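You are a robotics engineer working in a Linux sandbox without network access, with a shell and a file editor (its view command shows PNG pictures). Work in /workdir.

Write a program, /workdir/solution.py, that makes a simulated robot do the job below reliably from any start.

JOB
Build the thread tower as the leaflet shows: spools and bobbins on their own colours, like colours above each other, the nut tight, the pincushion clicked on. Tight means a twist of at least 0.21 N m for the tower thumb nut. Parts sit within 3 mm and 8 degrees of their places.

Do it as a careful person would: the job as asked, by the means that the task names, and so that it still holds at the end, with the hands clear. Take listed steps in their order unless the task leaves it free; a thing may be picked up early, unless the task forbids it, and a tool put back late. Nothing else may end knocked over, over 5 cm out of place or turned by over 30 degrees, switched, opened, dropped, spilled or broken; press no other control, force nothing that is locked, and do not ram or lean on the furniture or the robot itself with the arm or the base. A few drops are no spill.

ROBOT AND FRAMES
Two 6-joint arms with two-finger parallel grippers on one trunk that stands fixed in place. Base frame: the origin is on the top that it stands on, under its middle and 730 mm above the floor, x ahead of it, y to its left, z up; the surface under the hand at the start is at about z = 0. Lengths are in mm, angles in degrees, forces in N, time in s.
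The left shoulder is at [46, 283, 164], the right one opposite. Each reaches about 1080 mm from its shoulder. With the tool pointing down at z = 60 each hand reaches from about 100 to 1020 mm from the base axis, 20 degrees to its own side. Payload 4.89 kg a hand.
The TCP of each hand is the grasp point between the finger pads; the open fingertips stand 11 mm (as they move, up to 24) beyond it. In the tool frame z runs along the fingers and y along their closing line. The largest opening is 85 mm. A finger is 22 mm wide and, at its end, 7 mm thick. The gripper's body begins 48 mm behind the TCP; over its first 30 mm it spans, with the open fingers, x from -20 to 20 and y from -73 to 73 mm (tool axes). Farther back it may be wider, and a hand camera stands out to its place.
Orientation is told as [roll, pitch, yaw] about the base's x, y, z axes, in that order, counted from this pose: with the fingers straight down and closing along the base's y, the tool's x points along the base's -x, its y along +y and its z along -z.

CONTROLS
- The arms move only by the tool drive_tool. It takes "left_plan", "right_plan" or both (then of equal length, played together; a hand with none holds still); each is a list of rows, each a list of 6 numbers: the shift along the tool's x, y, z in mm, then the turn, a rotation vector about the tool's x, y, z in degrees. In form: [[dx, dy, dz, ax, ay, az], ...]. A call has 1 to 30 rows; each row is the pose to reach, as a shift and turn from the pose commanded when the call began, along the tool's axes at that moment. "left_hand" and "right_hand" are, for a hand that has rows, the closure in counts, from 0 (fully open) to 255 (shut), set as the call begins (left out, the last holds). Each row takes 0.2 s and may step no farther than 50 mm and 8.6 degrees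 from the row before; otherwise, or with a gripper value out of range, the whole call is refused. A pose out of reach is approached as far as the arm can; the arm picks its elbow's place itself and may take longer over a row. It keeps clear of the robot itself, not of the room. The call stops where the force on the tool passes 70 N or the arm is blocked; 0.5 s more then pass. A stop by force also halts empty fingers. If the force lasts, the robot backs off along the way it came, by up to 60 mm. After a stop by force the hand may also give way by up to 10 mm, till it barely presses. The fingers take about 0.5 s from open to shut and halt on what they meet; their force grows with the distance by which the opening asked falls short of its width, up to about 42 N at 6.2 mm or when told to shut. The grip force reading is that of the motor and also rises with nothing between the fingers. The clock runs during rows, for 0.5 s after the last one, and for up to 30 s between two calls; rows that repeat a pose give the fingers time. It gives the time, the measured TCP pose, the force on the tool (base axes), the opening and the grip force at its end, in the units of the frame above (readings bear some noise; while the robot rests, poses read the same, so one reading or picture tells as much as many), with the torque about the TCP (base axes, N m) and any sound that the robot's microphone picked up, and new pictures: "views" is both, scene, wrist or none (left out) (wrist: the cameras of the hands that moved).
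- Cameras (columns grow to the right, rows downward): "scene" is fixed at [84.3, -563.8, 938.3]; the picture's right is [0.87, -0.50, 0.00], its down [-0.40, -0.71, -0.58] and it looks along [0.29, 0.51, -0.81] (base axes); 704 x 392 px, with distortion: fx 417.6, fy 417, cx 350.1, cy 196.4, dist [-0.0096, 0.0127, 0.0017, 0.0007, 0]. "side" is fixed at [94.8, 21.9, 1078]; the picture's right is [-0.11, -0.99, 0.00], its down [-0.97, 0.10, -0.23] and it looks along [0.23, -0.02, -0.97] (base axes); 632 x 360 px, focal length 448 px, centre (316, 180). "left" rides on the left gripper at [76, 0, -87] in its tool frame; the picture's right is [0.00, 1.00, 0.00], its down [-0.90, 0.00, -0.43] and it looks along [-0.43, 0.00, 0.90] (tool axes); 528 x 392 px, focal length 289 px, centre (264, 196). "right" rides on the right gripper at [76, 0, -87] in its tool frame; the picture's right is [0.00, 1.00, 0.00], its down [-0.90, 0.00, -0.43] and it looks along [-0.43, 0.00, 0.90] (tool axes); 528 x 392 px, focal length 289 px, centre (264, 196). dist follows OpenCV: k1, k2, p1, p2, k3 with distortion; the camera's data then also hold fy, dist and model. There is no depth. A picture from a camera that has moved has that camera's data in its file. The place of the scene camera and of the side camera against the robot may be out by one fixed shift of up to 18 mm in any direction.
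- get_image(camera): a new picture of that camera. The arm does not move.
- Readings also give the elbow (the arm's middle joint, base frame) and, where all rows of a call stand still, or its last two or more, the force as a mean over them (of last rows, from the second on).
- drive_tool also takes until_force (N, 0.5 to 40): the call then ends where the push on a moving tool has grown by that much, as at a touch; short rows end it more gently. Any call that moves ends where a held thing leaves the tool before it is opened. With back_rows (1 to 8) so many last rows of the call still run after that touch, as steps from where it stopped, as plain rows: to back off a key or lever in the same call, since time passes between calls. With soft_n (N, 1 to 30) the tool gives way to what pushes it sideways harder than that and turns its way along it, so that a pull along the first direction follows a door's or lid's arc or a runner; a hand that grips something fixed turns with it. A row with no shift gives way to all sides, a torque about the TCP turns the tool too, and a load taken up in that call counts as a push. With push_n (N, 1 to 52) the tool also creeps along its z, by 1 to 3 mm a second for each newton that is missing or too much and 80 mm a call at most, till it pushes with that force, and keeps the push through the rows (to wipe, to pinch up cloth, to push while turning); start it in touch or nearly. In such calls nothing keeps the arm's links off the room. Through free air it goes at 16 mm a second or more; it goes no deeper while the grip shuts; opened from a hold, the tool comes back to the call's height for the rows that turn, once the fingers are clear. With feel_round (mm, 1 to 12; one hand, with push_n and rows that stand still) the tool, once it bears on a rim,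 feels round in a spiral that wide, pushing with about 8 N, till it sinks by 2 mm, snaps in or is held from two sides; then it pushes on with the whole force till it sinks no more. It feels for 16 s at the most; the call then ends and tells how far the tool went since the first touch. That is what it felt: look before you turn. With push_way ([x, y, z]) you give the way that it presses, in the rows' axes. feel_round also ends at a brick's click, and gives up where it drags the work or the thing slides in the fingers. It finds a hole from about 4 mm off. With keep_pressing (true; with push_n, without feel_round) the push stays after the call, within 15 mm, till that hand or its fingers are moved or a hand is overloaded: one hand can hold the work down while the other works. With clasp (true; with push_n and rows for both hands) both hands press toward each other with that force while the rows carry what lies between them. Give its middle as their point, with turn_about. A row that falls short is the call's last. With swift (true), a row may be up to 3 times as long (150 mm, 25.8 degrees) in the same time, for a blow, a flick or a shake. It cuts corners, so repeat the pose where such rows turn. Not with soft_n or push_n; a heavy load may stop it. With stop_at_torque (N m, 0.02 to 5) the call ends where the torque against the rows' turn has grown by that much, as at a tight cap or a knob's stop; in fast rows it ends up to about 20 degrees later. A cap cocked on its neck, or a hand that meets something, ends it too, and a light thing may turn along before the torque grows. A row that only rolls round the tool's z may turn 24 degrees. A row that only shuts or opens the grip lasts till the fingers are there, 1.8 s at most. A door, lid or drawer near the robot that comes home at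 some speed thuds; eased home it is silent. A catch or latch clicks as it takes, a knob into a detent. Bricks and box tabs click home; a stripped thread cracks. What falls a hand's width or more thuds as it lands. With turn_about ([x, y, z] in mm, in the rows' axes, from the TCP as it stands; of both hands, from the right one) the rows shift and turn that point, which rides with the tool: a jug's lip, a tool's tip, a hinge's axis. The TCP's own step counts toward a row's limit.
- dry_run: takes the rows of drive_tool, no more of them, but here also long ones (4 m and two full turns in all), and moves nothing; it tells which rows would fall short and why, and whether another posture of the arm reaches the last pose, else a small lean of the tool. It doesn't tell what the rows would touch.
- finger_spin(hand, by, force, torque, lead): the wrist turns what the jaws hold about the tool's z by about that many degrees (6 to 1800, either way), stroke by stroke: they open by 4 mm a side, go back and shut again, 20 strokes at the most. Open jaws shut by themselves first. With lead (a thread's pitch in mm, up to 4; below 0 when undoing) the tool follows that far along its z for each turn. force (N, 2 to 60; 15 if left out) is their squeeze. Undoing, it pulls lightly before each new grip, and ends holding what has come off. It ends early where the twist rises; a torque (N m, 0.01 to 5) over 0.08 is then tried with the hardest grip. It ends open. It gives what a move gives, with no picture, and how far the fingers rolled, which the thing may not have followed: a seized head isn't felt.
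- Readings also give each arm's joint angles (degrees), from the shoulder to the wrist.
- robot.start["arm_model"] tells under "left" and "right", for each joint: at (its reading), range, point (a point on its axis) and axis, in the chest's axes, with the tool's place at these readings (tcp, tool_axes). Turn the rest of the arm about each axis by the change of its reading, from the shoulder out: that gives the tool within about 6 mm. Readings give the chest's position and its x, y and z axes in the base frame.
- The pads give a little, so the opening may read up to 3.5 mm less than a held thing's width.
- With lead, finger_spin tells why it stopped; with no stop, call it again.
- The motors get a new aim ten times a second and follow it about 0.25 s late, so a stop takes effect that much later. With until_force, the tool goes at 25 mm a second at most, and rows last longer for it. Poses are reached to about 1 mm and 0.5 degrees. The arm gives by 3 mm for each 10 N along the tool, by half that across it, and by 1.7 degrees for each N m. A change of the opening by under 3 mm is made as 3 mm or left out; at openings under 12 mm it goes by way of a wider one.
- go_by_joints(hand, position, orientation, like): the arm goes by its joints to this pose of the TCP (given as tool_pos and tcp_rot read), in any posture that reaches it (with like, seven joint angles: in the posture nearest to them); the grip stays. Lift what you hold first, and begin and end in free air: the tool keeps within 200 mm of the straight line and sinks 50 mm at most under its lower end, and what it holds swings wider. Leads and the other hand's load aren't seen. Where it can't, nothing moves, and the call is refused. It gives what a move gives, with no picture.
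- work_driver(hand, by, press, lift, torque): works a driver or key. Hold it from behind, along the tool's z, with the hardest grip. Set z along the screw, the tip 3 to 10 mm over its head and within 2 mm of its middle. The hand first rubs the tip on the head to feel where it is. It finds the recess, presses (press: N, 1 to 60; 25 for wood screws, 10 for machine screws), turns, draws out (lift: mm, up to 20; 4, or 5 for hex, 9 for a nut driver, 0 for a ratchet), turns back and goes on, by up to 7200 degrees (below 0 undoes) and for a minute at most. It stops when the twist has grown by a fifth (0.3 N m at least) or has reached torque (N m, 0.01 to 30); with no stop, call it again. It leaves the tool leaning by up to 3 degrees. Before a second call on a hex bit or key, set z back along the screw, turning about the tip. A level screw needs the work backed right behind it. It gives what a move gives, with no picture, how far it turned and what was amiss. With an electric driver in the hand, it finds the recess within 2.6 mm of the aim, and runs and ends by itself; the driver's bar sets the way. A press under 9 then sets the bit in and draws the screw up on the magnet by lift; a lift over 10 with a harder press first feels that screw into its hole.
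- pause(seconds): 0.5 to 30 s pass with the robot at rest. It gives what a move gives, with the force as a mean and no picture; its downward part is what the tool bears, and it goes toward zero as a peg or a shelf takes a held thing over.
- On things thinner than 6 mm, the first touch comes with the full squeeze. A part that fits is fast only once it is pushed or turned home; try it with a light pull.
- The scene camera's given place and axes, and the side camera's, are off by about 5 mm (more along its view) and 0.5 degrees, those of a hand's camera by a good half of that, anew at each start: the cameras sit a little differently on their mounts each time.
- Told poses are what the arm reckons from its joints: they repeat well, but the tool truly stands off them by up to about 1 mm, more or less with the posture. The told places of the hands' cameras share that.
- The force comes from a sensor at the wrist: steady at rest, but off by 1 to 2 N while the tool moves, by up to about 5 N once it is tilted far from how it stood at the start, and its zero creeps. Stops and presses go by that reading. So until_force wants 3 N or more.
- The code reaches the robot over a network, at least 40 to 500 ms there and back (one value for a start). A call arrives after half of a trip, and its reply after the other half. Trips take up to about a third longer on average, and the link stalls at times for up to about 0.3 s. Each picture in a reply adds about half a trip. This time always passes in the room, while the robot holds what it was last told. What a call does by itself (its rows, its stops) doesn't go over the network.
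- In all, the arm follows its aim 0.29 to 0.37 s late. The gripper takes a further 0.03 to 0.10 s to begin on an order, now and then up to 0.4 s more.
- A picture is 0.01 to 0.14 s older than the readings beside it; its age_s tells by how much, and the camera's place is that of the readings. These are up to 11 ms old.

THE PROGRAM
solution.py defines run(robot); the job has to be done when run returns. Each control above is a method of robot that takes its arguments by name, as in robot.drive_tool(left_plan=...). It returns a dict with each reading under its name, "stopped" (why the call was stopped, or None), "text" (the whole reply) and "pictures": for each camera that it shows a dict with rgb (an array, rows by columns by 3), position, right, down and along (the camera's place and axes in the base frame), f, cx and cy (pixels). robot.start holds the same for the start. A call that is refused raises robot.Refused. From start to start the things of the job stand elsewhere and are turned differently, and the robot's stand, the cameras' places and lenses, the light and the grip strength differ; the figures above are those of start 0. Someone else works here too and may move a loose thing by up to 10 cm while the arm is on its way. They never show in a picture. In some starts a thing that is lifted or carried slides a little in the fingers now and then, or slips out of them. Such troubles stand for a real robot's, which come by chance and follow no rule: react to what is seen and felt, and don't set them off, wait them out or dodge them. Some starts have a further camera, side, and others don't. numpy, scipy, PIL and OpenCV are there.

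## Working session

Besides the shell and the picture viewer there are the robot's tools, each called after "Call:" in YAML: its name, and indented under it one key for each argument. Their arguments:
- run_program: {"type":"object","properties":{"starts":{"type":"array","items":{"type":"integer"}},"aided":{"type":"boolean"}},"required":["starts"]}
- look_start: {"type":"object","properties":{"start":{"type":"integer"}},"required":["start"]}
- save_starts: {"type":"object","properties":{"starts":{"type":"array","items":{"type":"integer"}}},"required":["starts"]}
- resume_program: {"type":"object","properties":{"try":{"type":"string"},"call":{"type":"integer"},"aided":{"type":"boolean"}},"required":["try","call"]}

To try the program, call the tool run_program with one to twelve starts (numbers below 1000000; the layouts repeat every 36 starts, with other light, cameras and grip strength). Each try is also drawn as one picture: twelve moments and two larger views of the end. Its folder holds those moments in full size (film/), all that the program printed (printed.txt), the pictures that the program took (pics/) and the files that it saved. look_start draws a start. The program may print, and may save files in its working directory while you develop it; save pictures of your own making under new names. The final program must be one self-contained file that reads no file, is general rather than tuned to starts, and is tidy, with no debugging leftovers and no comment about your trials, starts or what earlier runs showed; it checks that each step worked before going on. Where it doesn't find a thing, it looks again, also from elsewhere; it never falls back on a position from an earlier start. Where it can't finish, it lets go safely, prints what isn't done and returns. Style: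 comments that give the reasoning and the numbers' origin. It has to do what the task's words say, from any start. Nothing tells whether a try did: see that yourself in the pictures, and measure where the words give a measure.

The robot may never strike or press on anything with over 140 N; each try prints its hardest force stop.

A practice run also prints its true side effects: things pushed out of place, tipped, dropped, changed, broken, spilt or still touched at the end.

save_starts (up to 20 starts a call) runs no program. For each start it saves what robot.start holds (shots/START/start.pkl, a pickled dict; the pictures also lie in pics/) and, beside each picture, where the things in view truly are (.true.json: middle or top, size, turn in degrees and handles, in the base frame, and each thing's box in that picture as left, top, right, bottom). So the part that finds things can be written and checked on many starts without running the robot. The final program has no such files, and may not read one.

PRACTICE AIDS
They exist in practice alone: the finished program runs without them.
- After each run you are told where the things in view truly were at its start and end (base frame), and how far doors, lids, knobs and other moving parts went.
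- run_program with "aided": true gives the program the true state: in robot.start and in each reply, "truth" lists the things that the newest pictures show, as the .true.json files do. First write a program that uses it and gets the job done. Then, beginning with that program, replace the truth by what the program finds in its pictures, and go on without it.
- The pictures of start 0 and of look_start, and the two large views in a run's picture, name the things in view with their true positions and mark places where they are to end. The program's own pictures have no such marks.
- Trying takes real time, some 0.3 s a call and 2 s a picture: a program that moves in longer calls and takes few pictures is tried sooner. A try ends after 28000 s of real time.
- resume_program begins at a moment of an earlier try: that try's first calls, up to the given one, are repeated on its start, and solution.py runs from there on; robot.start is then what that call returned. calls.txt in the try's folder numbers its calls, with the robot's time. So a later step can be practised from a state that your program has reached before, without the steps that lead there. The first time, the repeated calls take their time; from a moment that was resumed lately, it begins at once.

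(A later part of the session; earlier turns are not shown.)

Call:
run_program:
  starts: [72,73,74,75,76,77,78,79,80,81,85,89]

```text
start 72: the program ran to its end; ended at 1205 s after 584 calls; force stops 0; side effects: none; picture: runs/040_start72/film.png
truly, at the start (base frame, mm): thread tower base middle [320.0, -40.0, 93.0], turned -90.0 degrees; wooden spool middle [432.0, 312.0, 30.0], turned 177.0 degrees; matching bobbin middle [361.0, 239.0, 13.0], turned 133.0 degrees; wooden spool middle [358.0, 326.0, 30.0], turned -90.0 degrees; matching bobbin middle [295.0, 226.0, 13.0], turned -179.0 degrees; wooden spool middle [400.0, 186.0, 30.0], turned -31.0 degrees; matching bobbin middle [238.0, 326.0, 13.0], turned -90.0 degrees; wooden spool middle [261.0, 177.0, 30.0], turned -101.0 degrees; matching bobbin middle [486.0, 170.0, 6.0], turned -153.0 degrees; wooden spool middle [422.0, 260.0, 30.0], turned -90.0 degrees; matching bobbin middle [229.0, 221.0, 13.0], turned -171.0 degrees; wooden spool middle [489.0, 251.0, 23.0], turned -58.0 degrees; matching bobbin middle [307.0, 295.0, 13.0], turned -56.0 degrees; long column middle [395.0, 132.0, 39.0], turned -3.0 degrees; short column middle [342.0, 132.0, 21.0], turned -90.0 degrees; bobbin tier middle [412.0, -382.0, 20.0], turned -90.0 degrees
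truly, at the end (base frame, mm): thread tower base middle [320.0, -41.0, 93.0], turned -90.0 degrees; wooden spool middle [260.0, -76.0, 45.0], turned 177.0 degrees; matching bobbin middle [276.0, -64.0, 100.0], turned 134.0 degrees; wooden spool middle [320.0, -111.0, 45.0], turned -89.0 degrees; matching bobbin middle [319.0, -91.0, 100.0], turned 178.0 degrees; wooden spool middle [380.0, -76.0, 45.0], turned -31.0 degrees; matching bobbin middle [362.0, -68.0, 100.0], turned -93.0 degrees; wooden spool middle [381.0, -6.0, 45.0], turned -93.0 degrees; matching bobbin middle [364.0, -18.0, 100.0], turned -154.0 degrees; wooden spool middle [320.0, 28.0, 45.0], turned -91.0 degrees; matching bobbin middle [322.0, 8.0, 100.0], turned -114.0 degrees; wooden spool middle [259.0, -6.0, 45.0], turned -60.0 degrees; matching bobbin middle [278.0, -15.0, 100.0], turned -83.0 degrees; long column middle [320.0, -41.0, 54.0], turned -10.0 degrees; short column middle [320.0, -42.0, 126.0], turned -122.0 degrees; bobbin tier middle [320.0, -41.0, 99.0], turned -92.0 degrees
Trouble: the bobbin tier doesn't go on.
Trouble: the short column doesn't go on.
The thread tower is built.

start 73: the program ran to its end; ended at 893 s after 475 calls; force stops 0; side effects: none; picture: runs/040_start73/film.png
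truly, at the start (base frame, mm): thread tower base middle [358.0, -41.0, 93.0], turned 86.0 degrees; wooden spool middle [429.0, 284.0, 30.0], turned -40.0 degrees; matching bobbin middle [488.0, 327.0, 6.0], turned -153.0 degrees; wooden spool middle [358.0, 326.0, 30.0], turned -90.0 degrees; matching bobbin middle [340.0, 192.0, 13.0], turned 144.0 degrees; wooden spool middle [278.0, 320.0, 30.0], turned 89.0 degrees; matching bobbin middle [387.0, 187.0, 13.0], turned -135.0 degrees; wooden spool middle [482.0, 152.0, 23.0], turned -82.0 degrees; matching bobbin middle [265.0, 253.0, 13.0], turned -44.0 degrees; wooden spool middle [480.0, 211.0, 23.0], turned -39.0 degrees; matching bobbin middle [268.0, 212.0, 13.0], turned 99.0 degrees; wooden spool middle [369.0, 255.0, 30.0], turned -119.0 degrees; matching bobbin middle [490.0, 266.0, 6.0], turned -113.0 degrees; long column middle [390.0, 115.0, 39.0], turned -122.0 degrees; short column middle [342.0, 132.0, 21.0], turned -90.0 degrees; bobbin tier middle [412.0, -382.0, 20.0], turned -90.0 degrees
truly, at the end (base frame, mm): thread tower base middle [358.0, -41.0, 93.0], turned 86.0 degrees; wooden spool middle [421.0, -11.0, 45.0], turned -40.0 degrees; matching bobbin middle [403.0, -20.0, 100.0], turned -154.0 degrees; wooden spool middle [363.0, 28.0, 45.0], turned -89.0 degrees; matching bobbin middle [363.0, 9.0, 100.0], turned 144.0 degrees; wooden spool middle [300.0, -2.0, 45.0], turned 88.0 degrees; matching bobbin middle [318.0, -12.0, 100.0], turned -144.0 degrees; wooden spool middle [294.0, -72.0, 45.0], turned -64.0 degrees; matching bobbin middle [313.0, -61.0, 100.0], turned -47.0 degrees; wooden spool middle [352.0, -111.0, 45.0], turned -39.0 degrees; matching bobbin middle [353.0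, -90.0, 100.0], turned 99.0 degrees; wooden spool middle [416.0, -81.0, 45.0], turned -120.0 degrees; matching bobbin middle [399.0, -70.0, 100.0], turned -112.0 degrees; long column middle [357.0, -41.0, 54.0], turned -121.0 degrees; short column middle [358.0, -41.0, 126.0], turned -91.0 degrees; bobbin tier middle [358.0, -41.0, 99.0], turned 85.0 degrees
The thread tower is built.

start 74: the program ran to its end; ended at 983 s after 512 calls; force stops 0; side effects: none; picture: runs/040_start74/film.png
truly, at the start (base frame, mm): thread tower base middle [308.0, -30.0, 93.0], turned -88.0 degrees; wooden spool middle [366.0, 260.0, 30.0], turned -8.0 degrees; matching bobbin middle [238.0, 260.0, 13.0], turned -90.0 degrees; wooden spool middle [488.0, 225.0, 23.0], turned -2.0 degrees; matching bobbin middle [318.0, 258.0, 13.0], turned 110.0 degrees; wooden spool middle [493.0, 294.0, 23.0], turned 112.0 degrees; matching bobbin middle [395.0, 194.0, 13.0], turned 20.0 degrees; wooden spool middle [312.0, 319.0, 30.0], turned -65.0 degrees; matching bobbin middle [348.0, 216.0, 13.0], turned -43.0 degrees; wooden spool middle [422.0, 260.0, 30.0], turned -90.0 degrees; matching bobbin middle [272.0, 196.0, 13.0], turned 3.0 degrees; wooden spool middle [477.0, 147.0, 23.0], turned -31.0 degrees; matching bobbin middle [435.0, 198.0, 13.0], turned -147.0 degrees; long column middle [381.0, 117.0, 39.0], turned -64.0 degrees; short column middle [329.0, 117.0, 21.0], turned 106.0 degrees; bobbin tier middle [412.0, -382.0, 20.0], turned -90.0 degrees
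truly, at the end (base frame, mm): thread tower base middle [308.0, -30.0, 93.0], turned -88.0 degrees; wooden spool middle [248.0, -68.0, 45.0], turned -8.0 degrees; matching bobbin middle [266.0, -56.0, 100.0], turned -88.0 degrees; wooden spool middle [310.0, -100.0, 45.0], turned 31.0 degrees; matching bobbin middle [309.0, -80.0, 100.0], turned 110.0 degrees; wooden spool middle [369.0, -63.0, 45.0], turned 120.0 degrees; matching bobbin middle [351.0, -54.0, 100.0], turned 20.0 degrees; wooden spool middle [366.0, 7.0, 45.0], turned -74.0 degrees; matching bobbin middle [350.0, -4.0, 100.0], turned -43.0 degrees; wooden spool middle [305.0, 39.0, 45.0], turned -91.0 degrees; matching bobbin middle [307.0, 20.0, 100.0], turned 2.0 degrees; wooden spool middle [246.0, 1.0, 45.0], turned -30.0 degrees; matching bobbin middle [264.0, -6.0, 100.0], turned 39.0 degrees; long column middle [308.0, -30.0, 54.0], turned -66.0 degrees; short column middle [308.0, -30.0, 126.0], turned 101.0 degrees; bobbin tier middle [308.0, -30.0, 99.0], turned -88.0 degrees
Trouble: the jaws didn't get hold of the red bobbin.
The thread tower is built.

start 75: the program ran to its end; ended at 938 s after 502 calls; force stops 0; side effects: none; picture: runs/040_start75/film.png
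truly, at the start (base frame, mm): thread tower base middle [271.0, 9.0, 93.0], turned -95.0 degrees; wooden spool middle [285.0, 378.0, 30.0], turned -152.0 degrees; matching bobbin middle [247.0, 284.0, 13.0], turned -107.0 degrees; wooden spool middle [440.0, 344.0, 23.0], turned -44.0 degrees; matching bobbin middle [334.0, 330.0, 13.0], turned 86.0 degrees; wooden spool middle [372.0, 244.0, 30.0], turned -90.0 degrees; matching bobbin middle [227.0, 377.0, 13.0], turned -159.0 degrees; wooden spool middle [441.0, 267.0, 23.0], turned 110.0 degrees; matching bobbin middle [189.0, 228.0, 13.0], turned 30.0 degrees; wooden spool middle [372.0, 310.0, 30.0], turned -90.0 degrees; matching bobbin middle [442.0, 199.0, 6.0], turned -76.0 degrees; wooden spool middle [285.0, 237.0, 30.0], turned 68.0 degrees; matching bobbin middle [298.0, 304.0, 13.0], turned 78.0 degrees; long column middle [363.0, 194.0, 39.0], turned -120.0 degrees; short column middle [277.0, 180.0, 21.0], turned -99.0 degrees; bobbin tier middle [362.0, -332.0, 20.0], turned -90.0 degrees
truly, at the end (base frame, mm): thread tower base middle [271.0, 9.0, 93.0], turned -96.0 degrees; wooden spool middle [207.0, -19.0, 45.0], turned -152.0 degrees; matching bobbin middle [226.0, -11.0, 100.0], turned -159.0 degrees; wooden spool middle [264.0, -60.0, 45.0], turned -70.0 degrees; matching bobbin middle [266.0, -40.0, 100.0], turned 85.0 degrees; wooden spool middle [327.0, -31.0, 45.0], turned -89.0 degrees; matching bobbin middle [311.0, -19.0, 100.0], turned -142.0 degrees; wooden spool middle [335.0, 38.0, 45.0], turned 110.0 degrees; matching bobbin middle [316.0, 30.0, 100.0], turned 25.0 degrees; wooden spool middle [278.0, 79.0, 45.0], turned -90.0 degrees; matching bobbin middle [276.0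, 59.0, 100.0], turned -60.0 degrees; wooden spool middle [214.0, 50.0, 45.0], turned 72.0 degrees; matching bobbin middle [231.0, 39.0, 100.0], turned 47.0 degrees; long column middle [271.0, 9.0, 54.0], turned -122.0 degrees; short column middle [271.0, 10.0, 126.0], turned -102.0 degrees; bobbin tier middle [271.0, 9.0, 99.0], turned -96.0 degrees
The thread tower is built.

start 76: the program ran to its end; ended at 961 s after 499 calls; force stops 0; side effects: none; picture: runs/040_start76/film.png
truly, at the start (base frame, mm): thread tower base middle [303.0, -26.0, 93.0], turned -91.0 degrees; wooden spool middle [342.0, 279.0, 30.0], turned -117.0 degrees; matching bobbin middle [238.0, 260.0, 13.0], turned -90.0 degrees; wooden spool middle [352.0, 333.0, 30.0], turned -67.0 degrees; matching bobbin middle [282.0, 285.0, 13.0], turned 29.0 degrees; wooden spool middle [493.0, 264.0, 23.0], turned 25.0 degrees; matching bobbin middle [238.0, 326.0, 13.0], turned -90.0 degrees; wooden spool middle [419.0, 254.0, 30.0], turned -136.0 degrees; matching bobbin middle [224.0, 155.0, 13.0], turned 159.0 degrees; wooden spool middle [432.0, 197.0, 30.0], turned 117.0 degrees; matching bobbin middle [238.0, 194.0, 13.0], turned -90.0 degrees; wooden spool middle [303.0, 191.0, 30.0], turned -75.0 degrees; matching bobbin middle [362.0, 201.0, 13.0], turned -115.0 degrees; long column middle [415.0, 132.0, 39.0], turned -90.0 degrees; short column middle [407.0, 339.0, 21.0], turned 141.0 degrees; bobbin tier middle [412.0, -382.0, 20.0], turned -90.0 degrees
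truly, at the end (base frame, mm): thread tower base middle [303.0, -26.0, 93.0], turned -91.0 degrees; wooden spool middle [243.0, -60.0, 45.0], turned -116.0 degrees; matching bobbin middle [258.0, -49.0, 100.0], turned 150.0 degrees; wooden spool middle [302.0, -96.0, 45.0], turned -63.0 degrees; matching bobbin middle [301.0, -76.0, 100.0], turned 27.0 degrees; wooden spool middle [363.0, -62.0, 45.0], turned 28.0 degrees; matching bobbin middle [345.0, -53.0, 100.0], turned -96.0 degrees; wooden spool middle [363.0, 9.0, 45.0], turned -136.0 degrees; matching bobbin middle [346.0, -3.0, 100.0], turned 27.0 degrees; wooden spool middle [303.0, 43.0, 45.0], turned 117.0 degrees; matching bobbin middle [304.0, 23.0, 100.0], turned -41.0 degrees; wooden spool middle [243.0, 9.0, 45.0], turned -73.0 degrees; matching bobbin middle [261.0, 0.0, 100.0], turned -113.0 degrees; long column middle [303.0, -27.0, 54.0], turned -91.0 degrees; short column middle [303.0, -27.0, 126.0], turned 140.0 degrees; bobbin tier middle [303.0, -26.0, 99.0], turned -92.0 degrees
Trouble: the yellow spool has been moved.
The thread tower is built.

start 77: the program ran to its end; ended at 1037 s after 468 calls; force stops 0; side effects: none; picture: runs/040_start77/film.png
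truly, at the start (base frame, mm): thread tower base middle [310.0, 71.0, 93.0], turned -92.0 degrees; wooden spool middle [491.0, 267.0, 23.0], turned -130.0 degrees; matching bobbin middle [485.0, 329.0, 6.0], turned 172.0 degrees; wooden spool middle [320.0, 428.0, 30.0], turned -17.0 degrees; matching bobbin middle [224.0, 250.0, 13.0], turned 177.0 degrees; wooden spool middle [416.0, 426.0, 30.0], turned -151.0 degrees; matching bobbin middle [287.0, 370.0, 13.0], turned 50.0 degrees; wooden spool middle [492.0, 425.0, 23.0], turned 104.0 degrees; matching bobbin middle [296.0, 294.0, 13.0], turned -90.0 degrees; wooden spool middle [422.0, 360.0, 30.0], turned -90.0 degrees; matching bobbin middle [260.0, 418.0, 13.0], turned -33.0 degrees; wooden spool middle [358.0, 294.0, 30.0], turned -90.0 degrees; matching bobbin middle [289.0, 260.0, 13.0], turned -95.0 degrees; long column middle [415.0, 232.0, 39.0], turned -90.0 degrees; short column middle [370.0, 226.0, 21.0], turned -77.0 degrees; bobbin tier middle [412.0, -282.0, 20.0], turned -90.0 degrees
truly, at the end (base frame, mm): thread tower base middle [310.0, 70.0, 93.0], turned -92.0 degrees; wooden spool middle [248.0, 38.0, 45.0], turned -129.0 degrees; matching bobbin middle [265.0, 47.0, 100.0], turned 63.0 degrees; wooden spool middle [307.0, 0.0, 45.0], turned -16.0 degrees; matching bobbin middle [307.0, 20.0, 100.0], turned 119.0 degrees; wooden spool middle [370.0, 33.0, 45.0], turned -146.0 degrees; matching bobbin middle [352.0, 43.0, 100.0], turned 40.0 degrees; wooden spool middle [371.0, 104.0, 45.0], turned 104.0 degrees; matching bobbin middle [354.0, 93.0, 100.0], turned -90.0 degrees; wooden spool middle [312.0, 140.0, 45.0], turned -83.0 degrees; matching bobbin middle [312.0,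 120.0, 100.0], turned 20.0 degrees; wooden spool middle [250.0, 107.0, 45.0], turned -90.0 degrees; matching bobbin middle [268.0, 97.0, 100.0], turned -167.0 degrees; long column middle [310.0, 70.0, 54.0], turned -98.0 degrees; short column middle [310.0, 70.0, 126.0], turned -80.0 degrees; bobbin tier middle [310.0, 70.0, 99.0], turned -93.0 degrees
The thread tower is built.

start 78: the program ran to its end; ended at 1026 s after 540 calls; force stops 0; side effects: none; picture: runs/040_start78/film.png
truly, at the start (base frame, mm): thread tower base middle [324.0, 66.0, 93.0], turned -87.0 degrees; wooden spool middle [379.0, 289.0, 30.0], turned -78.0 degrees; matching bobbin middle [255.0, 381.0, 13.0], turned 155.0 degrees; wooden spool middle [408.0, 415.0, 30.0], turned 2.0 degrees; matching bobbin middle [307.0, 390.0, 13.0], turned -156.0 degrees; wooden spool middle [489.0, 328.0, 23.0], turned -19.0 degrees; matching bobbin middle [270.0, 329.0, 13.0], turned 157.0 degrees; wooden spool middle [493.0, 257.0, 23.0], turned 47.0 degrees; matching bobbin middle [220.0, 306.0, 13.0], turned 92.0 degrees; wooden spool middle [489.0, 389.0, 23.0], turned -143.0 degrees; matching bobbin middle [435.0, 339.0, 13.0], turned -148.0 degrees; wooden spool middle [356.0, 378.0, 30.0], turned -84.0 degrees; matching bobbin middle [301.0, 255.0, 13.0], turned 116.0 degrees; long column middle [415.0, 232.0, 39.0], turned -90.0 degrees; short column middle [342.0, 232.0, 21.0], turned -90.0 degrees; bobbin tier middle [408.0, -300.0, 20.0], turned -90.0 degrees
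truly, at the end (base frame, mm): thread tower base middle [323.0, 66.0, 93.0], turned -87.0 degrees; wooden spool middle [265.0, 28.0, 45.0], turned -78.0 degrees; matching bobbin middle [282.0, 40.0, 100.0], turned 50.0 degrees; wooden spool middle [327.0, -3.0, 45.0], turned -121.0 degrees; matching bobbin middle [325.0, 16.0, 100.0], turned -159.0 degrees; wooden spool middle [386.0, 34.0, 45.0], turned -29.0 degrees; matching bobbin middle [368.0, 42.0, 100.0], turned 156.0 degrees; wooden spool middle [382.0, 104.0, 45.0], turned 51.0 degrees; matching bobbin middle [366.0, 93.0, 100.0], turned 75.0 degrees; wooden spool middle [320.0, 136.0, 45.0], turned -117.0 degrees; matching bobbin middle [321.0, 116.0, 100.0], turned -87.0 degrees; wooden spool middle [261.0, 98.0, 45.0], turned -84.0 degrees; matching bobbin middle [279.0, 89.0, 100.0], turned -137.0 degrees; long column middle [324.0, 66.0, 54.0], turned -100.0 degrees; short column middle [324.0, 66.0, 126.0], turned -94.0 degrees; bobbin tier middle [324.0, 66.0, 99.0], turned -88.0 degrees
Trouble: the orange spool slipped out of the fingers.
The thread tower is built.

start 79: the program ran to its end; ended at 946 s after 493 calls; force stops 0; side effects: none; picture: runs/040_start79/film.png
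truly, at the start (base frame, mm): thread tower base middle [305.0, -50.0, 93.0], turned -85.0 degrees; wooden spool middle [422.0, 326.0, 30.0], turned -90.0 degrees; matching bobbin middle [231.0, 319.0, 13.0], turned -178.0 degrees; wooden spool middle [407.0, 205.0, 30.0], turned -19.0 degrees; matching bobbin middle [296.0, 260.0, 13.0], turned -90.0 degrees; wooden spool middle [494.0, 194.0, 23.0], turned -82.0 degrees; matching bobbin middle [299.0, 204.0, 13.0], turned -140.0 degrees; wooden spool middle [310.0, 310.0, 30.0], turned 19.0 degrees; matching bobbin middle [494.0, 265.0, 6.0], turned 139.0 degrees; wooden spool middle [422.0, 260.0, 30.0], turned -90.0 degrees; matching bobbin middle [222.0, 172.0, 13.0], turned -17.0 degrees; wooden spool middle [358.0, 194.0, 30.0], turned -90.0 degrees; matching bobbin middle [248.0, 231.0, 13.0], turned 111.0 degrees; long column middle [436.0, 137.0, 39.0], turned -63.0 degrees; short column middle [364.0, 118.0, 21.0], turned -164.0 degrees; bobbin tier middle [412.0, -382.0, 20.0], turned -90.0 degrees
truly, at the end (base frame, mm): thread tower base middle [305.0, -50.0, 93.0], turned -85.0 degrees; wooden spool middle [248.0, -91.0, 45.0], turned -91.0 degrees; matching bobbin middle [265.0, -78.0, 100.0], turned 121.0 degrees; wooden spool middle [312.0, -120.0, 45.0], turned -18.0 degrees; matching bobbin middle [310.0, -99.0, 100.0], turned -88.0 degrees; wooden spool middle [368.0, -79.0, 45.0], turned -87.0 degrees; matching bobbin middle [350.0, -71.0, 100.0], turned -139.0 degrees; wooden spool middle [362.0, -10.0, 45.0], turned 17.0 degrees; matching bobbin middle [346.0, -21.0, 100.0], turned 141.0 degrees; wooden spool middle [298.0, 19.0, 45.0], turned -92.0 degrees; matching bobbin middle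 [301.0, -1.0, 100.0], turned -20.0 degrees; wooden spool middle [241.0, -21.0, 45.0], turned -91.0 degrees; matching bobbin middle [260.0, -29.0, 100.0], turned 114.0 degrees; long column middle [305.0, -50.0, 54.0], turned -60.0 degrees; short column middle [305.0, -50.0, 126.0], turned -163.0 degrees; bobbin tier middle [305.0, -50.0, 99.0], turned -85.0 degrees
Trouble: the blue bobbin has been moved.
The thread tower is built.

start 80: the program ran to its end; ended at 977 s after 514 calls; force stops 0; side effects: none; picture: runs/040_start80/film.png
truly, at the start (base frame, mm): thread tower base middle [215.0, -36.0, 93.0], turned -85.0 degrees; wooden spool middle [422.0, 326.0, 30.0], turned -90.0 degrees; matching bobbin middle [241.0, 176.0, 13.0], turned -76.0 degrees; wooden spool middle [474.0, 294.0, 23.0], turned 87.0 degrees; matching bobbin middle [310.0, 247.0, 13.0], turned -105.0 degrees; wooden spool middle [493.0, 231.0, 23.0], turned -45.0 degrees; matching bobbin middle [274.0, 292.0, 13.0], turned 92.0 degrees; wooden spool middle [373.0, 287.0, 30.0], turned 174.0 degrees; matching bobbin middle [224.0, 328.0, 13.0], turned -110.0 degrees; wooden spool middle [335.0, 196.0, 30.0], turned -153.0 degrees; matching bobbin middle [228.0, 219.0, 13.0], turned 11.0 degrees; wooden spool middle [398.0, 186.0, 30.0], turned -1.0 degrees; matching bobbin middle [231.0, 276.0, 13.0], turned 130.0 degrees; long column middle [415.0, 132.0, 39.0], turned -90.0 degrees; short column middle [342.0, 132.0, 21.0], turned -90.0 degrees; bobbin tier middle [412.0, -382.0, 20.0], turned -90.0 degrees
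truly, at the end (base frame, mm): thread tower base middle [215.0, -36.0, 93.0], turned -85.0 degrees; wooden spool middle [158.0, -77.0, 45.0], turned -91.0 degrees; matching bobbin middle [175.0, -65.0, 100.0], turned -86.0 degrees; wooden spool middle [221.0, -106.0, 45.0], turned 81.0 degrees; matching bobbin middle [220.0, -86.0, 100.0], turned -105.0 degrees; wooden spool middle [279.0, -65.0, 45.0], turned -46.0 degrees; matching bobbin middle [261.0, -57.0, 100.0], turned 91.0 degrees; wooden spool middle [273.0, 4.0, 45.0], turned 168.0 degrees; matching bobbin middle [256.0, -7.0, 100.0], turned -99.0 degrees; wooden spool middle [210.0, 34.0, 45.0], turned -153.0 degrees; matching bobbin middle [210.0, 14.0, 100.0], turned 70.0 degrees; wooden spool middle [152.0, -6.0, 45.0], turned 0.0 degrees; matching bobbin middle [170.0, -15.0, 100.0], turned -155.0 degrees; long column middle [215.0, -37.0, 54.0], turned -79.0 degrees; short column middle [215.0, -36.0, 126.0], turned -92.0 degrees; bobbin tier middle [215.0, -36.0, 99.0], turned -85.0 degrees
Trouble: the jaws didn't get hold of the green bobbin.
Trouble: the left arm was held up: stopped in row 7 (left hand): the arm was blocked (arm near the robot's body); the commanded pose is now the measured one.
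The thread tower is built.

start 81: the program ran to its end; ended at 1144 s after 537 calls; force stops 0; side effects: none; picture: runs/040_start81/film.png
truly, at the start (base frame, mm): thread tower base middle [305.0, -53.0, 93.0], turned -89.0 degrees; wooden spool middle [488.0, 276.0, 23.0], turned 31.0 degrees; matching bobbin middle [251.0, 242.0, 13.0], turned 155.0 degrees; wooden spool middle [424.0, 311.0, 30.0], turned -59.0 degrees; matching bobbin middle [300.0, 233.0, 13.0], turned -111.0 degrees; wooden spool middle [243.0, 315.0, 30.0], turned -63.0 degrees; matching bobbin middle [359.0, 334.0, 13.0], turned -101.0 degrees; wooden spool middle [358.0, 260.0, 30.0], turned -90.0 degrees; matching bobbin middle [296.0, 194.0, 13.0], turned -90.0 degrees; wooden spool middle [422.0, 260.0, 30.0], turned -90.0 degrees; matching bobbin middle [238.0, 194.0, 13.0], turned -90.0 degrees; wooden spool middle [356.0, 214.0, 30.0], turned -6.0 degrees; matching bobbin middle [296.0, 326.0, 13.0], turned -90.0 degrees; long column middle [394.0, 118.0, 39.0], turned -178.0 degrees; short column middle [341.0, 144.0, 21.0], turned -97.0 degrees; bobbin tier middle [412.0, -382.0, 20.0], turned -90.0 degrees
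truly, at the end (base frame, mm): thread tower base middle [305.0, -53.0, 93.0], turned -89.0 degrees; wooden spool middle [245.0, -88.0, 45.0], turned 31.0 degrees; matching bobbin middle [262.0, -78.0, 100.0], turned 155.0 degrees; wooden spool middle [306.0, -123.0, 45.0], turned -59.0 degrees; matching bobbin middle [305.0, -103.0, 100.0], turned -113.0 degrees; wooden spool middle [366.0, -88.0, 45.0], turned -79.0 degrees; matching bobbin middle [349.0, -78.0, 100.0], turned -75.0 degrees; wooden spool middle [365.0, -17.0, 45.0], turned -90.0 degrees; matching bobbin middle [348.0, -28.0, 100.0], turned -26.0 degrees; wooden spool middle [304.0, 17.0, 45.0], turned -91.0 degrees; matching bobbin middle [305.0, -4.0, 100.0], turned -41.0 degrees; wooden spool middle [245.0, -19.0, 45.0], turned -1.0 degrees; matching bobbin middle [263.0, -28.0, 100.0], turned -155.0 degrees; long column middle [306.0, -53.0, 54.0], turned 178.0 degrees; short column middle [306.0, -53.0, 126.0], turned -98.0 degrees; bobbin tier middle [305.0, -53.0, 99.0], turned -90.0 degrees
Trouble: the thumb nut has been moved.
The thread tower is built.

start 85: the program ran to its end; ended at 1040 s after 574 calls; force stops 0; side effects: none; picture: runs/040_start85/film.png
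truly, at the start (base frame, mm): thread tower base middle [336.0, -42.0, 93.0], turned 5.0 degrees; wooden spool middle [416.0, 296.0, 30.0], turned 167.0 degrees; matching bobbin middle [332.0, 270.0, 13.0], turned 4.0 degrees; wooden spool middle [310.0, 322.0, 30.0], turned 26.0 degrees; matching bobbin middle [296.0, 260.0, 13.0], turned -90.0 degrees; wooden spool middle [422.0, 194.0, 30.0], turned -90.0 degrees; matching bobbin middle [483.0, 258.0, 6.0], turned 121.0 degrees; wooden spool middle [378.0, 248.0, 30.0], turned 2.0 degrees; matching bobbin middle [296.0, 194.0, 13.0], turned -90.0 degrees; wooden spool middle [250.0, 322.0, 30.0], turned 130.0 degrees; matching bobbin middle [355.0, 205.0, 13.0], turned 145.0 degrees; wooden spool middle [489.0, 159.0, 23.0], turned 94.0 degrees; matching bobbin middle [343.0, 165.0, 13.0], turned 21.0 degrees; long column middle [415.0, 132.0, 39.0], turned -90.0 degrees; short column middle [310.0, 124.0, 21.0], turned 81.0 degrees; bobbin tier middle [412.0, -382.0, 20.0], turned -90.0 degrees
truly, at the end (base frame, mm): thread tower base middle [336.0, -42.0, 93.0], turned 5.0 degrees; wooden spool middle [376.0, -100.0, 45.0], turned 159.0 degrees; matching bobbin middle [365.0, -84.0, 100.0], turned 5.0 degrees; wooden spool middle [406.0, -37.0, 45.0], turned 22.0 degrees; matching bobbin middle [387.0, -39.0, 100.0], turned -90.0 degrees; wooden spool middle [367.0, 21.0, 45.0], turned -91.0 degrees; matching bobbin middle [359.0, 2.0, 100.0], turned 150.0 degrees; wooden spool middle [297.0, 16.0, 45.0], turned 2.0 degrees; matching bobbin middle [309.0, 0.0, 100.0], turned -111.0 degrees; wooden spool middle [267.0, -47.0, 45.0], turned -39.0 degrees; matching bobbin middle [287.0, -45.0, 100.0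], turned 146.0 degrees; wooden spool middle [306.0, -105.0, 45.0], turned 93.0 degrees; matching bobbin middle [314.0, -86.0, 100.0], turned 26.0 degrees; long column middle [336.0, -42.0, 54.0], turned -87.0 degrees; short column middle [337.0, -42.0, 126.0], turned 89.0 degrees; bobbin tier middle [337.0, -42.0, 99.0], turned 3.0 degrees
Trouble: the blue spool slipped out of the fingers.
Trouble: the orange spool slipped out of the fingers.
The thread tower is built.

start 89: the program ran to its end; ended at 904 s after 475 calls; force stops 0; side effects: none; picture: runs/040_start89/film.png
truly, at the start (base frame, mm): thread tower base middle [304.0, 27.0, 93.0], turned -89.0 degrees; wooden spool middle [333.0, 307.0, 30.0], turned -92.0 degrees; matching bobbin middle [224.0, 250.0, 13.0], turned -176.0 degrees; wooden spool middle [491.0, 212.0, 23.0], turned 147.0 degrees; matching bobbin middle [230.0, 202.0, 13.0], turned -168.0 degrees; wooden spool middle [372.0, 245.0, 30.0], turned -175.0 degrees; matching bobbin middle [286.0, 282.0, 13.0], turned 12.0 degrees; wooden spool middle [303.0, 234.0, 30.0], turned 139.0 degrees; matching bobbin middle [401.0, 332.0, 13.0], turned 21.0 degrees; wooden spool middle [490.0, 370.0, 23.0], turned -39.0 degrees; matching bobbin middle [364.0, 376.0, 13.0], turned -148.0 degrees; wooden spool middle [492.0, 301.0, 23.0], turned -168.0 degrees; matching bobbin middle [309.0, 356.0, 13.0], turned 51.0 degrees; long column middle [415.0, 182.0, 39.0], turned -90.0 degrees; short column middle [314.0, 175.0, 21.0], turned -120.0 degrees; bobbin tier middle [412.0, -332.0, 20.0], turned -90.0 degrees
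truly, at the end (base frame, mm): thread tower base middle [304.0, 27.0, 93.0], turned -89.0 degrees; wooden spool middle [244.0, -9.0, 45.0], turned -92.0 degrees; matching bobbin middle [261.0, 0.0, 100.0], turned 67.0 degrees; wooden spool middle [306.0, -44.0, 45.0], turned 127.0 degrees; matching bobbin middle [304.0, -24.0, 100.0], turned -175.0 degrees; wooden spool middle [366.0, -7.0, 45.0], turned -179.0 degrees; matching bobbin middle [347.0, 2.0, 100.0], turned 9.0 degrees; wooden spool middle [364.0, 63.0, 45.0], turned 139.0 degrees; matching bobbin middle [346.0, 52.0, 100.0], turned 30.0 degrees; wooden spool middle [302.0, 97.0, 45.0], turned -59.0 degrees; matching bobbin middle [303.0, 76.0, 100.0], turned -155.0 degrees; wooden spool middle [242.0, 61.0, 45.0], turned -169.0 degrees; matching bobbin middle [260.0, 50.0, 100.0], turned 49.0 degrees; long column middle [304.0, 27.0, 54.0], turned -88.0 degrees; short column middle [304.0, 26.0, 126.0], turned -124.0 degrees; bobbin tier middle [303.0, 26.0, 99.0], turned -89.0 degrees
The thread tower is built.
```

```bash
cd /workdir && cat dev/ev.sh dev/tr.sh && python3 dev/rep.py 040 pics; grep -n "TROUBLE" runs/040_*/trace.txt | cut -c1-200
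```

```text
#!/bin/bash
# ev.sh run from to [pattern] [width]
/workdir/dev/tr.sh $1 $2 $3 400 | grep -E "${4:-TROUBLE|FORCED|inspect|grasp|put down|hover|admit|gone}" | sed "s/'//g" | cut -c1-${5:-240}
#!/bin/bash
# tr.sh run from to
awk -v a=$2 -v b=$3 '{n=substr($2,2)+0} n>=a&&n<=b' /workdir/runs/$1/trace.txt | sed 's/the force on the tool changed.*//; s/  */ /g; s/\[ /[/g; s/ \]/]/g; s/{} \[\]//; s/stopped in row/stop/' | cut -c1-${4:-210}
040_start72 | review 0.62 minshown 1.10 50 | seat 0.65 tower 0.66 true 0.64 | twist ['', '', '', 'row 12'] | heard [(563, 'snap')] | pushed 22 felt ['#199', '#202', '#205', '#319', '#382', '#385', '#388'] dry 0 ['cpu', '36.36']
      368.2 #205 TROUBLE the bobbin tier doesn't go on
      375.6 #209 put down [412. -379.02 35.3 105. 28.1] tilt 2
      416.0 #231 inspect bobbin tier [412.21 -377.66 20.] guess 0.94/0 ['0.95/0'] ['0.95/0', '0.95/0'] [0.09 0.12 0.] conv 0.30
      712.0 #388 TROUBLE the short column doesn't go on
      718.7 #392 put down [312. 220.98 33.34 -150. 29.6] tilt 1
      763.1 #415 inspect short column [310.61 220.71 21.] guess 0.91/0 ['0.91/0', '0.41/90'] ['0.91/0', '0.59/150'] [0.04 -0.06 0.] conv 0.26
      153.6 #93 hold purple spool [0.22 -0.67 -5.96] [-0. 0. -0.] q 0.79 shown 0.87 | stayed 0.4
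040_start73 | review 0.47 minshown 1.08 50 | seat 0.64 tower 0.69 true 0.66 | twist ['', '', '', 'row 12'] | heard [(454, 'snap')] | pushed 2 felt ['#180'] dry 0 ['cpu', '34.67']
      296.7 #185 doubt bobbin tier [3.03 -0.03 0.] q 0.82 shown 0.75
      532.9 #336 true up 2.4 -2.2 q 0.66
      576.7 #363 hold thumb nut [0.35 0.66 -0.64] [0. -0. -0.] q 0.59 shown 0.85 | stayed 0.61
040_start74 | review 0.62 minshown 1.10 50 | seat 0.68 tower 0.68 true 0.55 | twist ['', '', '', 'row 17'] | heard [(491, 'snap')] | pushed 12 felt [] dry 0 ['cpu', '33.39']
      470.8 #293 TROUBLE the jaws didn't get hold of the red bobbin
      505.1 #312 inspect bobbin [328.7 258.67 17.3] guess 0.57/90 ['0.89/0', '0.51/90'] ['0.91/3', '0.54/82', '0.83/18', '0.82/162', '0.67/46'] [1.73 -0.76 -4.45] conv 0.24
      655.0 #402 hold thumb nut [6.53 -0.53 -10.03] [0. 0. -0.] q 0.33 shown 0.95 | stayed 0.56
      890.4 #456 hold thimble [3.19 0.34 -2.98] [-0. 0. -0.] q 0.53 shown 0.97 | stayed 0.64
040_start75 | review 0.58 minshown 1.08 50 | seat 0.64 tower 0.69 true 0.58 | twist ['', '', '', 'row 12'] | heard [(482, 'snap')] | pushed 15 felt ['#166'] dry 5 ['cpu', '34.46']
      324.1 #200 true up 3.2 -3.2 q 0.83
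      329.1 #204 doubt bobbin tier [1.14 1.61 0.] q 0.84 shown 0.72
      568.4 #357 hold thimble tier [0.37 1.08 -0.16] [-0. -0. -1.86] q 0.50 shown 0.86 | stayed 0.61
040_start76 | review 0.57 minshown 1.10 50 | seat 0.67 tower 0.68 true 0.59 | twist ['', '', '', 'row 10'] | heard [(478, 'snap')] | pushed 3 felt ['#208'] dry 0 ['cpu', '39.43']
      150.0 #100 TROUBLE the yellow spool has been moved
      187.7 #120 inspect spool [491.91 197.65 23.] guess 0.81/0 ['0.78/0', '0.31/90', '0.30/90'] ['0.33/109'] [-0.13 0.2 0.] conv 0.13
      352.5 #214 doubt bobbin tier [1.92 2.35 0.] q 0.86 shown 0.71
      394.8 #235 hold green bobbin [5.24 0.2 -2.59] [-0. 0. -0.] q 0.57 shown 0.88 | stayed 0.66
      640.8 #388 hold thumb nut [1.47 0.36 -2.84] [0. -0. 0.] q 0.53 shown 0.89 | stayed 0.59
040_start77 | review 0.55 minshown 1.10 50 | seat 0.64 tower 0.67 true 0.60 | twist ['', '', '', 'row 11'] | heard [(447, 'snap')] | pushed 3 felt [] dry 0 ['cpu', '26.73']
      629.9 #331 true up 3.1 -3.2 q 0.60
      232.1 #124 hold yellow spool [3.02 -0.76 -3.65] [0. -0. -0.] q 0.56 shown 0.87 | stayed 0.8
040_start78 | review 0.62 minshown 1.10 50 | seat 0.66 tower 0.70 true 0.64 | twist ['', '', '', 'row 4 '] | heard [(519, 'snap')] | pushed 7 felt ['#234', '#273'] dry 0 ['cpu', '39.18']
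      218.1 #140 TROUBLE the orange spool slipped out of the fingers
      250.4 #159 inspect spool [300.81 501.87 16.] guess 0.76/90 ['0.66/90', '0.34/90', '0.28/0'] ['0.64/89', '0.30/3', '0.40/108', '0.39/111', '0.34/74'] [-0.14 0. 0.] conv 0.01
      267.2 #169 put down [392. 399.2 27.68 -75. 25.] tilt 90
      285.6 #181 inspect spool [388.43 413.76 23.11] guess 0.00/90 ['0.85/90', '0.27/0'] ['0.86/89', '0.27/0', '0.60/101', '0.41/50'] [1.07 3.8 -0.11] conv 0.20
      306.9 #190 put down [392. 399.2 30.21 150. -45.] tilt 0
      325.9 #202 inspect spool [390.2 400.04 29.75] guess 0.00/0 ['0.86/0', '0.38/90'] ['0.85/0', '0.37/92', '0.37/69'] [-0.7 0.71 0.25] conv 0.21
      661.1 #400 true up 2.8 -2.7 q 0.64
      415.4 #249 hold bobbin tier [-2.38 0.53 -2.69] [0. 0. -0.96] q 0.33 shown 0.70 | stayed 0.91
      931.8 #480 hold thimble [0.64 0.29 -0.03] [0. 0. -0.] q 0.57 shown 0.77 | stayed 0.58
040_start79 | review 0.60 minshown 1.08 50 | seat 0.67 tower 0.66 true 0.63 | twist ['', '', '', 'row 8 '] | heard [(472, 'snap')] | pushed 5 felt ['#164'] dry 0 ['cpu', '32.57']
      318.8 #195 TROUBLE the blue bobbin has been moved
      357.0 #215 inspect bobbin [270.18 158.66 17.3] guess 0.60/90 ['0.87/0', '0.50/90', '0.25/90'] ['0.89/4', '0.54/81', '0.24/90', '0.81/18', '0.75/167'] [0.25 0.66 -4.45] conv 0.22
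      574.7 #351 hold thimble tier [-1.72 -1.35 -0.32] [0. -0. -0.26] q 0.59 shown 0.90 | stayed 0.63
      883.4 #453 hold thimble [4.21 -0.39 -5.87] [-0. 0. -0.] q 0.59 shown 1.00 | stayed 0.68
040_start80 | review 0.57 minshown 0.96 50 | seat 0.66 tower 0.69 true 0.61 | twist ['', '', '', 'row 6 '] | heard [(493, 'snap')] | pushed 4 felt ['#186'] dry 6 ['cpu', '36.92']
      307.8 #187 true up 2.6 -1.0 q 0.78
      312.6 #191 doubt bobbin tier [-0.41 -1.9 0.] q 0.88 shown 0.72
      476.1 #291 TROUBLE the jaws didn't get hold of the green bobbin
      478.2 #293 TROUBLE the left arm was held up: stopped in row 7 (left hand): the arm was blocked (arm near the robot's body); the commanded pose is now 
      512.8 #312 inspect bobbin [243.27 259.76 12.85] guess 0.92/0 ['0.87/0', '0.53/90'] ['0.88/6', '0.56/97', '0.75/17', '0.76/177'] [0.1 -0.61 0.] conv 0.22
      913.2 #474 hold thimble [3.25 0.71 -5.] [-0. -0. -0.] q 0.53 shown 0.86 | stayed 0.72
040_start81 | review 0.44 minshown 1.10 50 | seat 0.66 tower 0.62 true 0.60 | twist ['', '', '', 'row 7 '] | heard [(516, 'snap')] | pushed 15 felt ['#201', '#204'] dry 0 ['cpu', '42.9']
      393.9 #210 doubt bobbin tier [-0.2 -2.05 0.] q 0.39 shown 0.71
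      715.4 #384 TROUBLE the thumb nut has been moved
      752.5 #402 inspect thumb nut [363.29 -359.04 14.] guess 0.62/180 ['0.74/0', '0.53/180', '0.29/90'] ['0.27/95', '0.54/40', '0.47/157'] [-0.98 -0.49 0.] conv 0.09
      967.1 #441 doubt thumb nut [-0.93 -1.78 0.] q 0.72 shown 0.75
      348.4 #190 hold bobbin tier [-0.25 -0.48 1.52] [-0. -0. -0.2] q 0.90 shown 0.69 | stayed 0.76
      1033.1 #476 hold thimble [0.09 -0.12 -2.84] [-0. 0. -0.] q 0.57 shown 0.97 | stayed 0.63
040_start85 | review 0.58 minshown 1.10 50 | seat 0.53 tower 0.71 true 0.58 | twist ['', '', '', 'row 4 '] | heard [(553, 'snap')] | pushed 19 felt [] dry 2 ['cpu', '41.06']
      189.1 #124 TROUBLE the blue spool slipped out of the fingers
      222.3 #143 inspect spool [229.65 258.66 23.] guess 0.82/90 ['0.82/90', '0.30/0'] ['0.86/90', '0.31/2', '0.50/108', '0.61/78', '0.40/54'] [-0.66 -0.34 0.] conv 0.17
      233.9 #151 TROUBLE the orange spool slipped out of the fingers
      267.6 #170 inspect spool [310.11 321.4 30.] guess 0.87/0 ['0.87/0', '0.34/90'] ['0.87/0', '0.34/88'] [0.01 0.02 0.] conv 0.22
      314.0 #198 put down [410. 239.68 48.24 0. 60.] tilt 15
      332.6 #210 inspect spool [401.42 240.21 34.18] guess 0.00/15 ['0.75/0', '0.29/90', '0.28/90'] ['0.75/1', '0.32/94', '0.32/64'] [-2.7 2.5 -4.18] conv 0.10
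      977.4 #534 hold thimble [2.85 -0.63 -0.92] [0. 0. -0.] q 0.83 shown 0.88 | stayed 0.36
040_start89 | review 0.58 minshown 1.10 50 | seat 0.71 tower 0.66 true 0.59 | twist ['', '', '', 'row 17'] | heard [(454, 'snap')] | pushed 5 felt [] dry 0 ['cpu', '27.85']
      292.9 #183 true up 2.5 -2.7 q 0.80
      757.5 #384 doubt thumb nut [-1.57 0.33 0.] q 0.72 shown 0.75
      812.0 #418 hold thimble [-1.74 0.27 -1.09] [0. 0. -0.] q 0.74 shown 1.00 | stayed 0.59
runs/040_start72/trace.txt:283: 368.2 #205 TROUBLE the bobbin tier doesn't go on
runs/040_start72/trace.txt:543: 712.0 #388 TROUBLE the short column doesn't go on
runs/040_start74/trace.txt:396: 470.8 #293 TROUBLE the jaws didn't get hold of the red bobbin
runs/040_start76/trace.txt:124: 150.0 #100 TROUBLE the yellow spool has been moved
runs/040_start78/trace.txt:175: 218.1 #140 TROUBLE the orange spool slipped out of the fingers
runs/040_start79/trace.txt:253: 318.8 #195 TROUBLE the blue bobbin has been moved
runs/040_start80/trace.txt:387: 476.1 #291 TROUBLE the jaws didn't get hold of the green bobbin
runs/040_start80/trace.txt:389: 478.2 #293 TROUBLE the left arm was held up: stopped in row 7 (left hand): the arm was blocked (arm near the robot's body); the commanded pose is now the measured one
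runs/040_start81/trace.txt:545: 715.4 #384 TROUBLE the thumb nut has been moved
runs/040_start85/trace.txt:153: 189.1 #124 TROUBLE the blue spool slipped out of the fingers
runs/040_start85/trace.txt:177: 233.9 #151 TROUBLE the orange spool slipped out of the fingers
```

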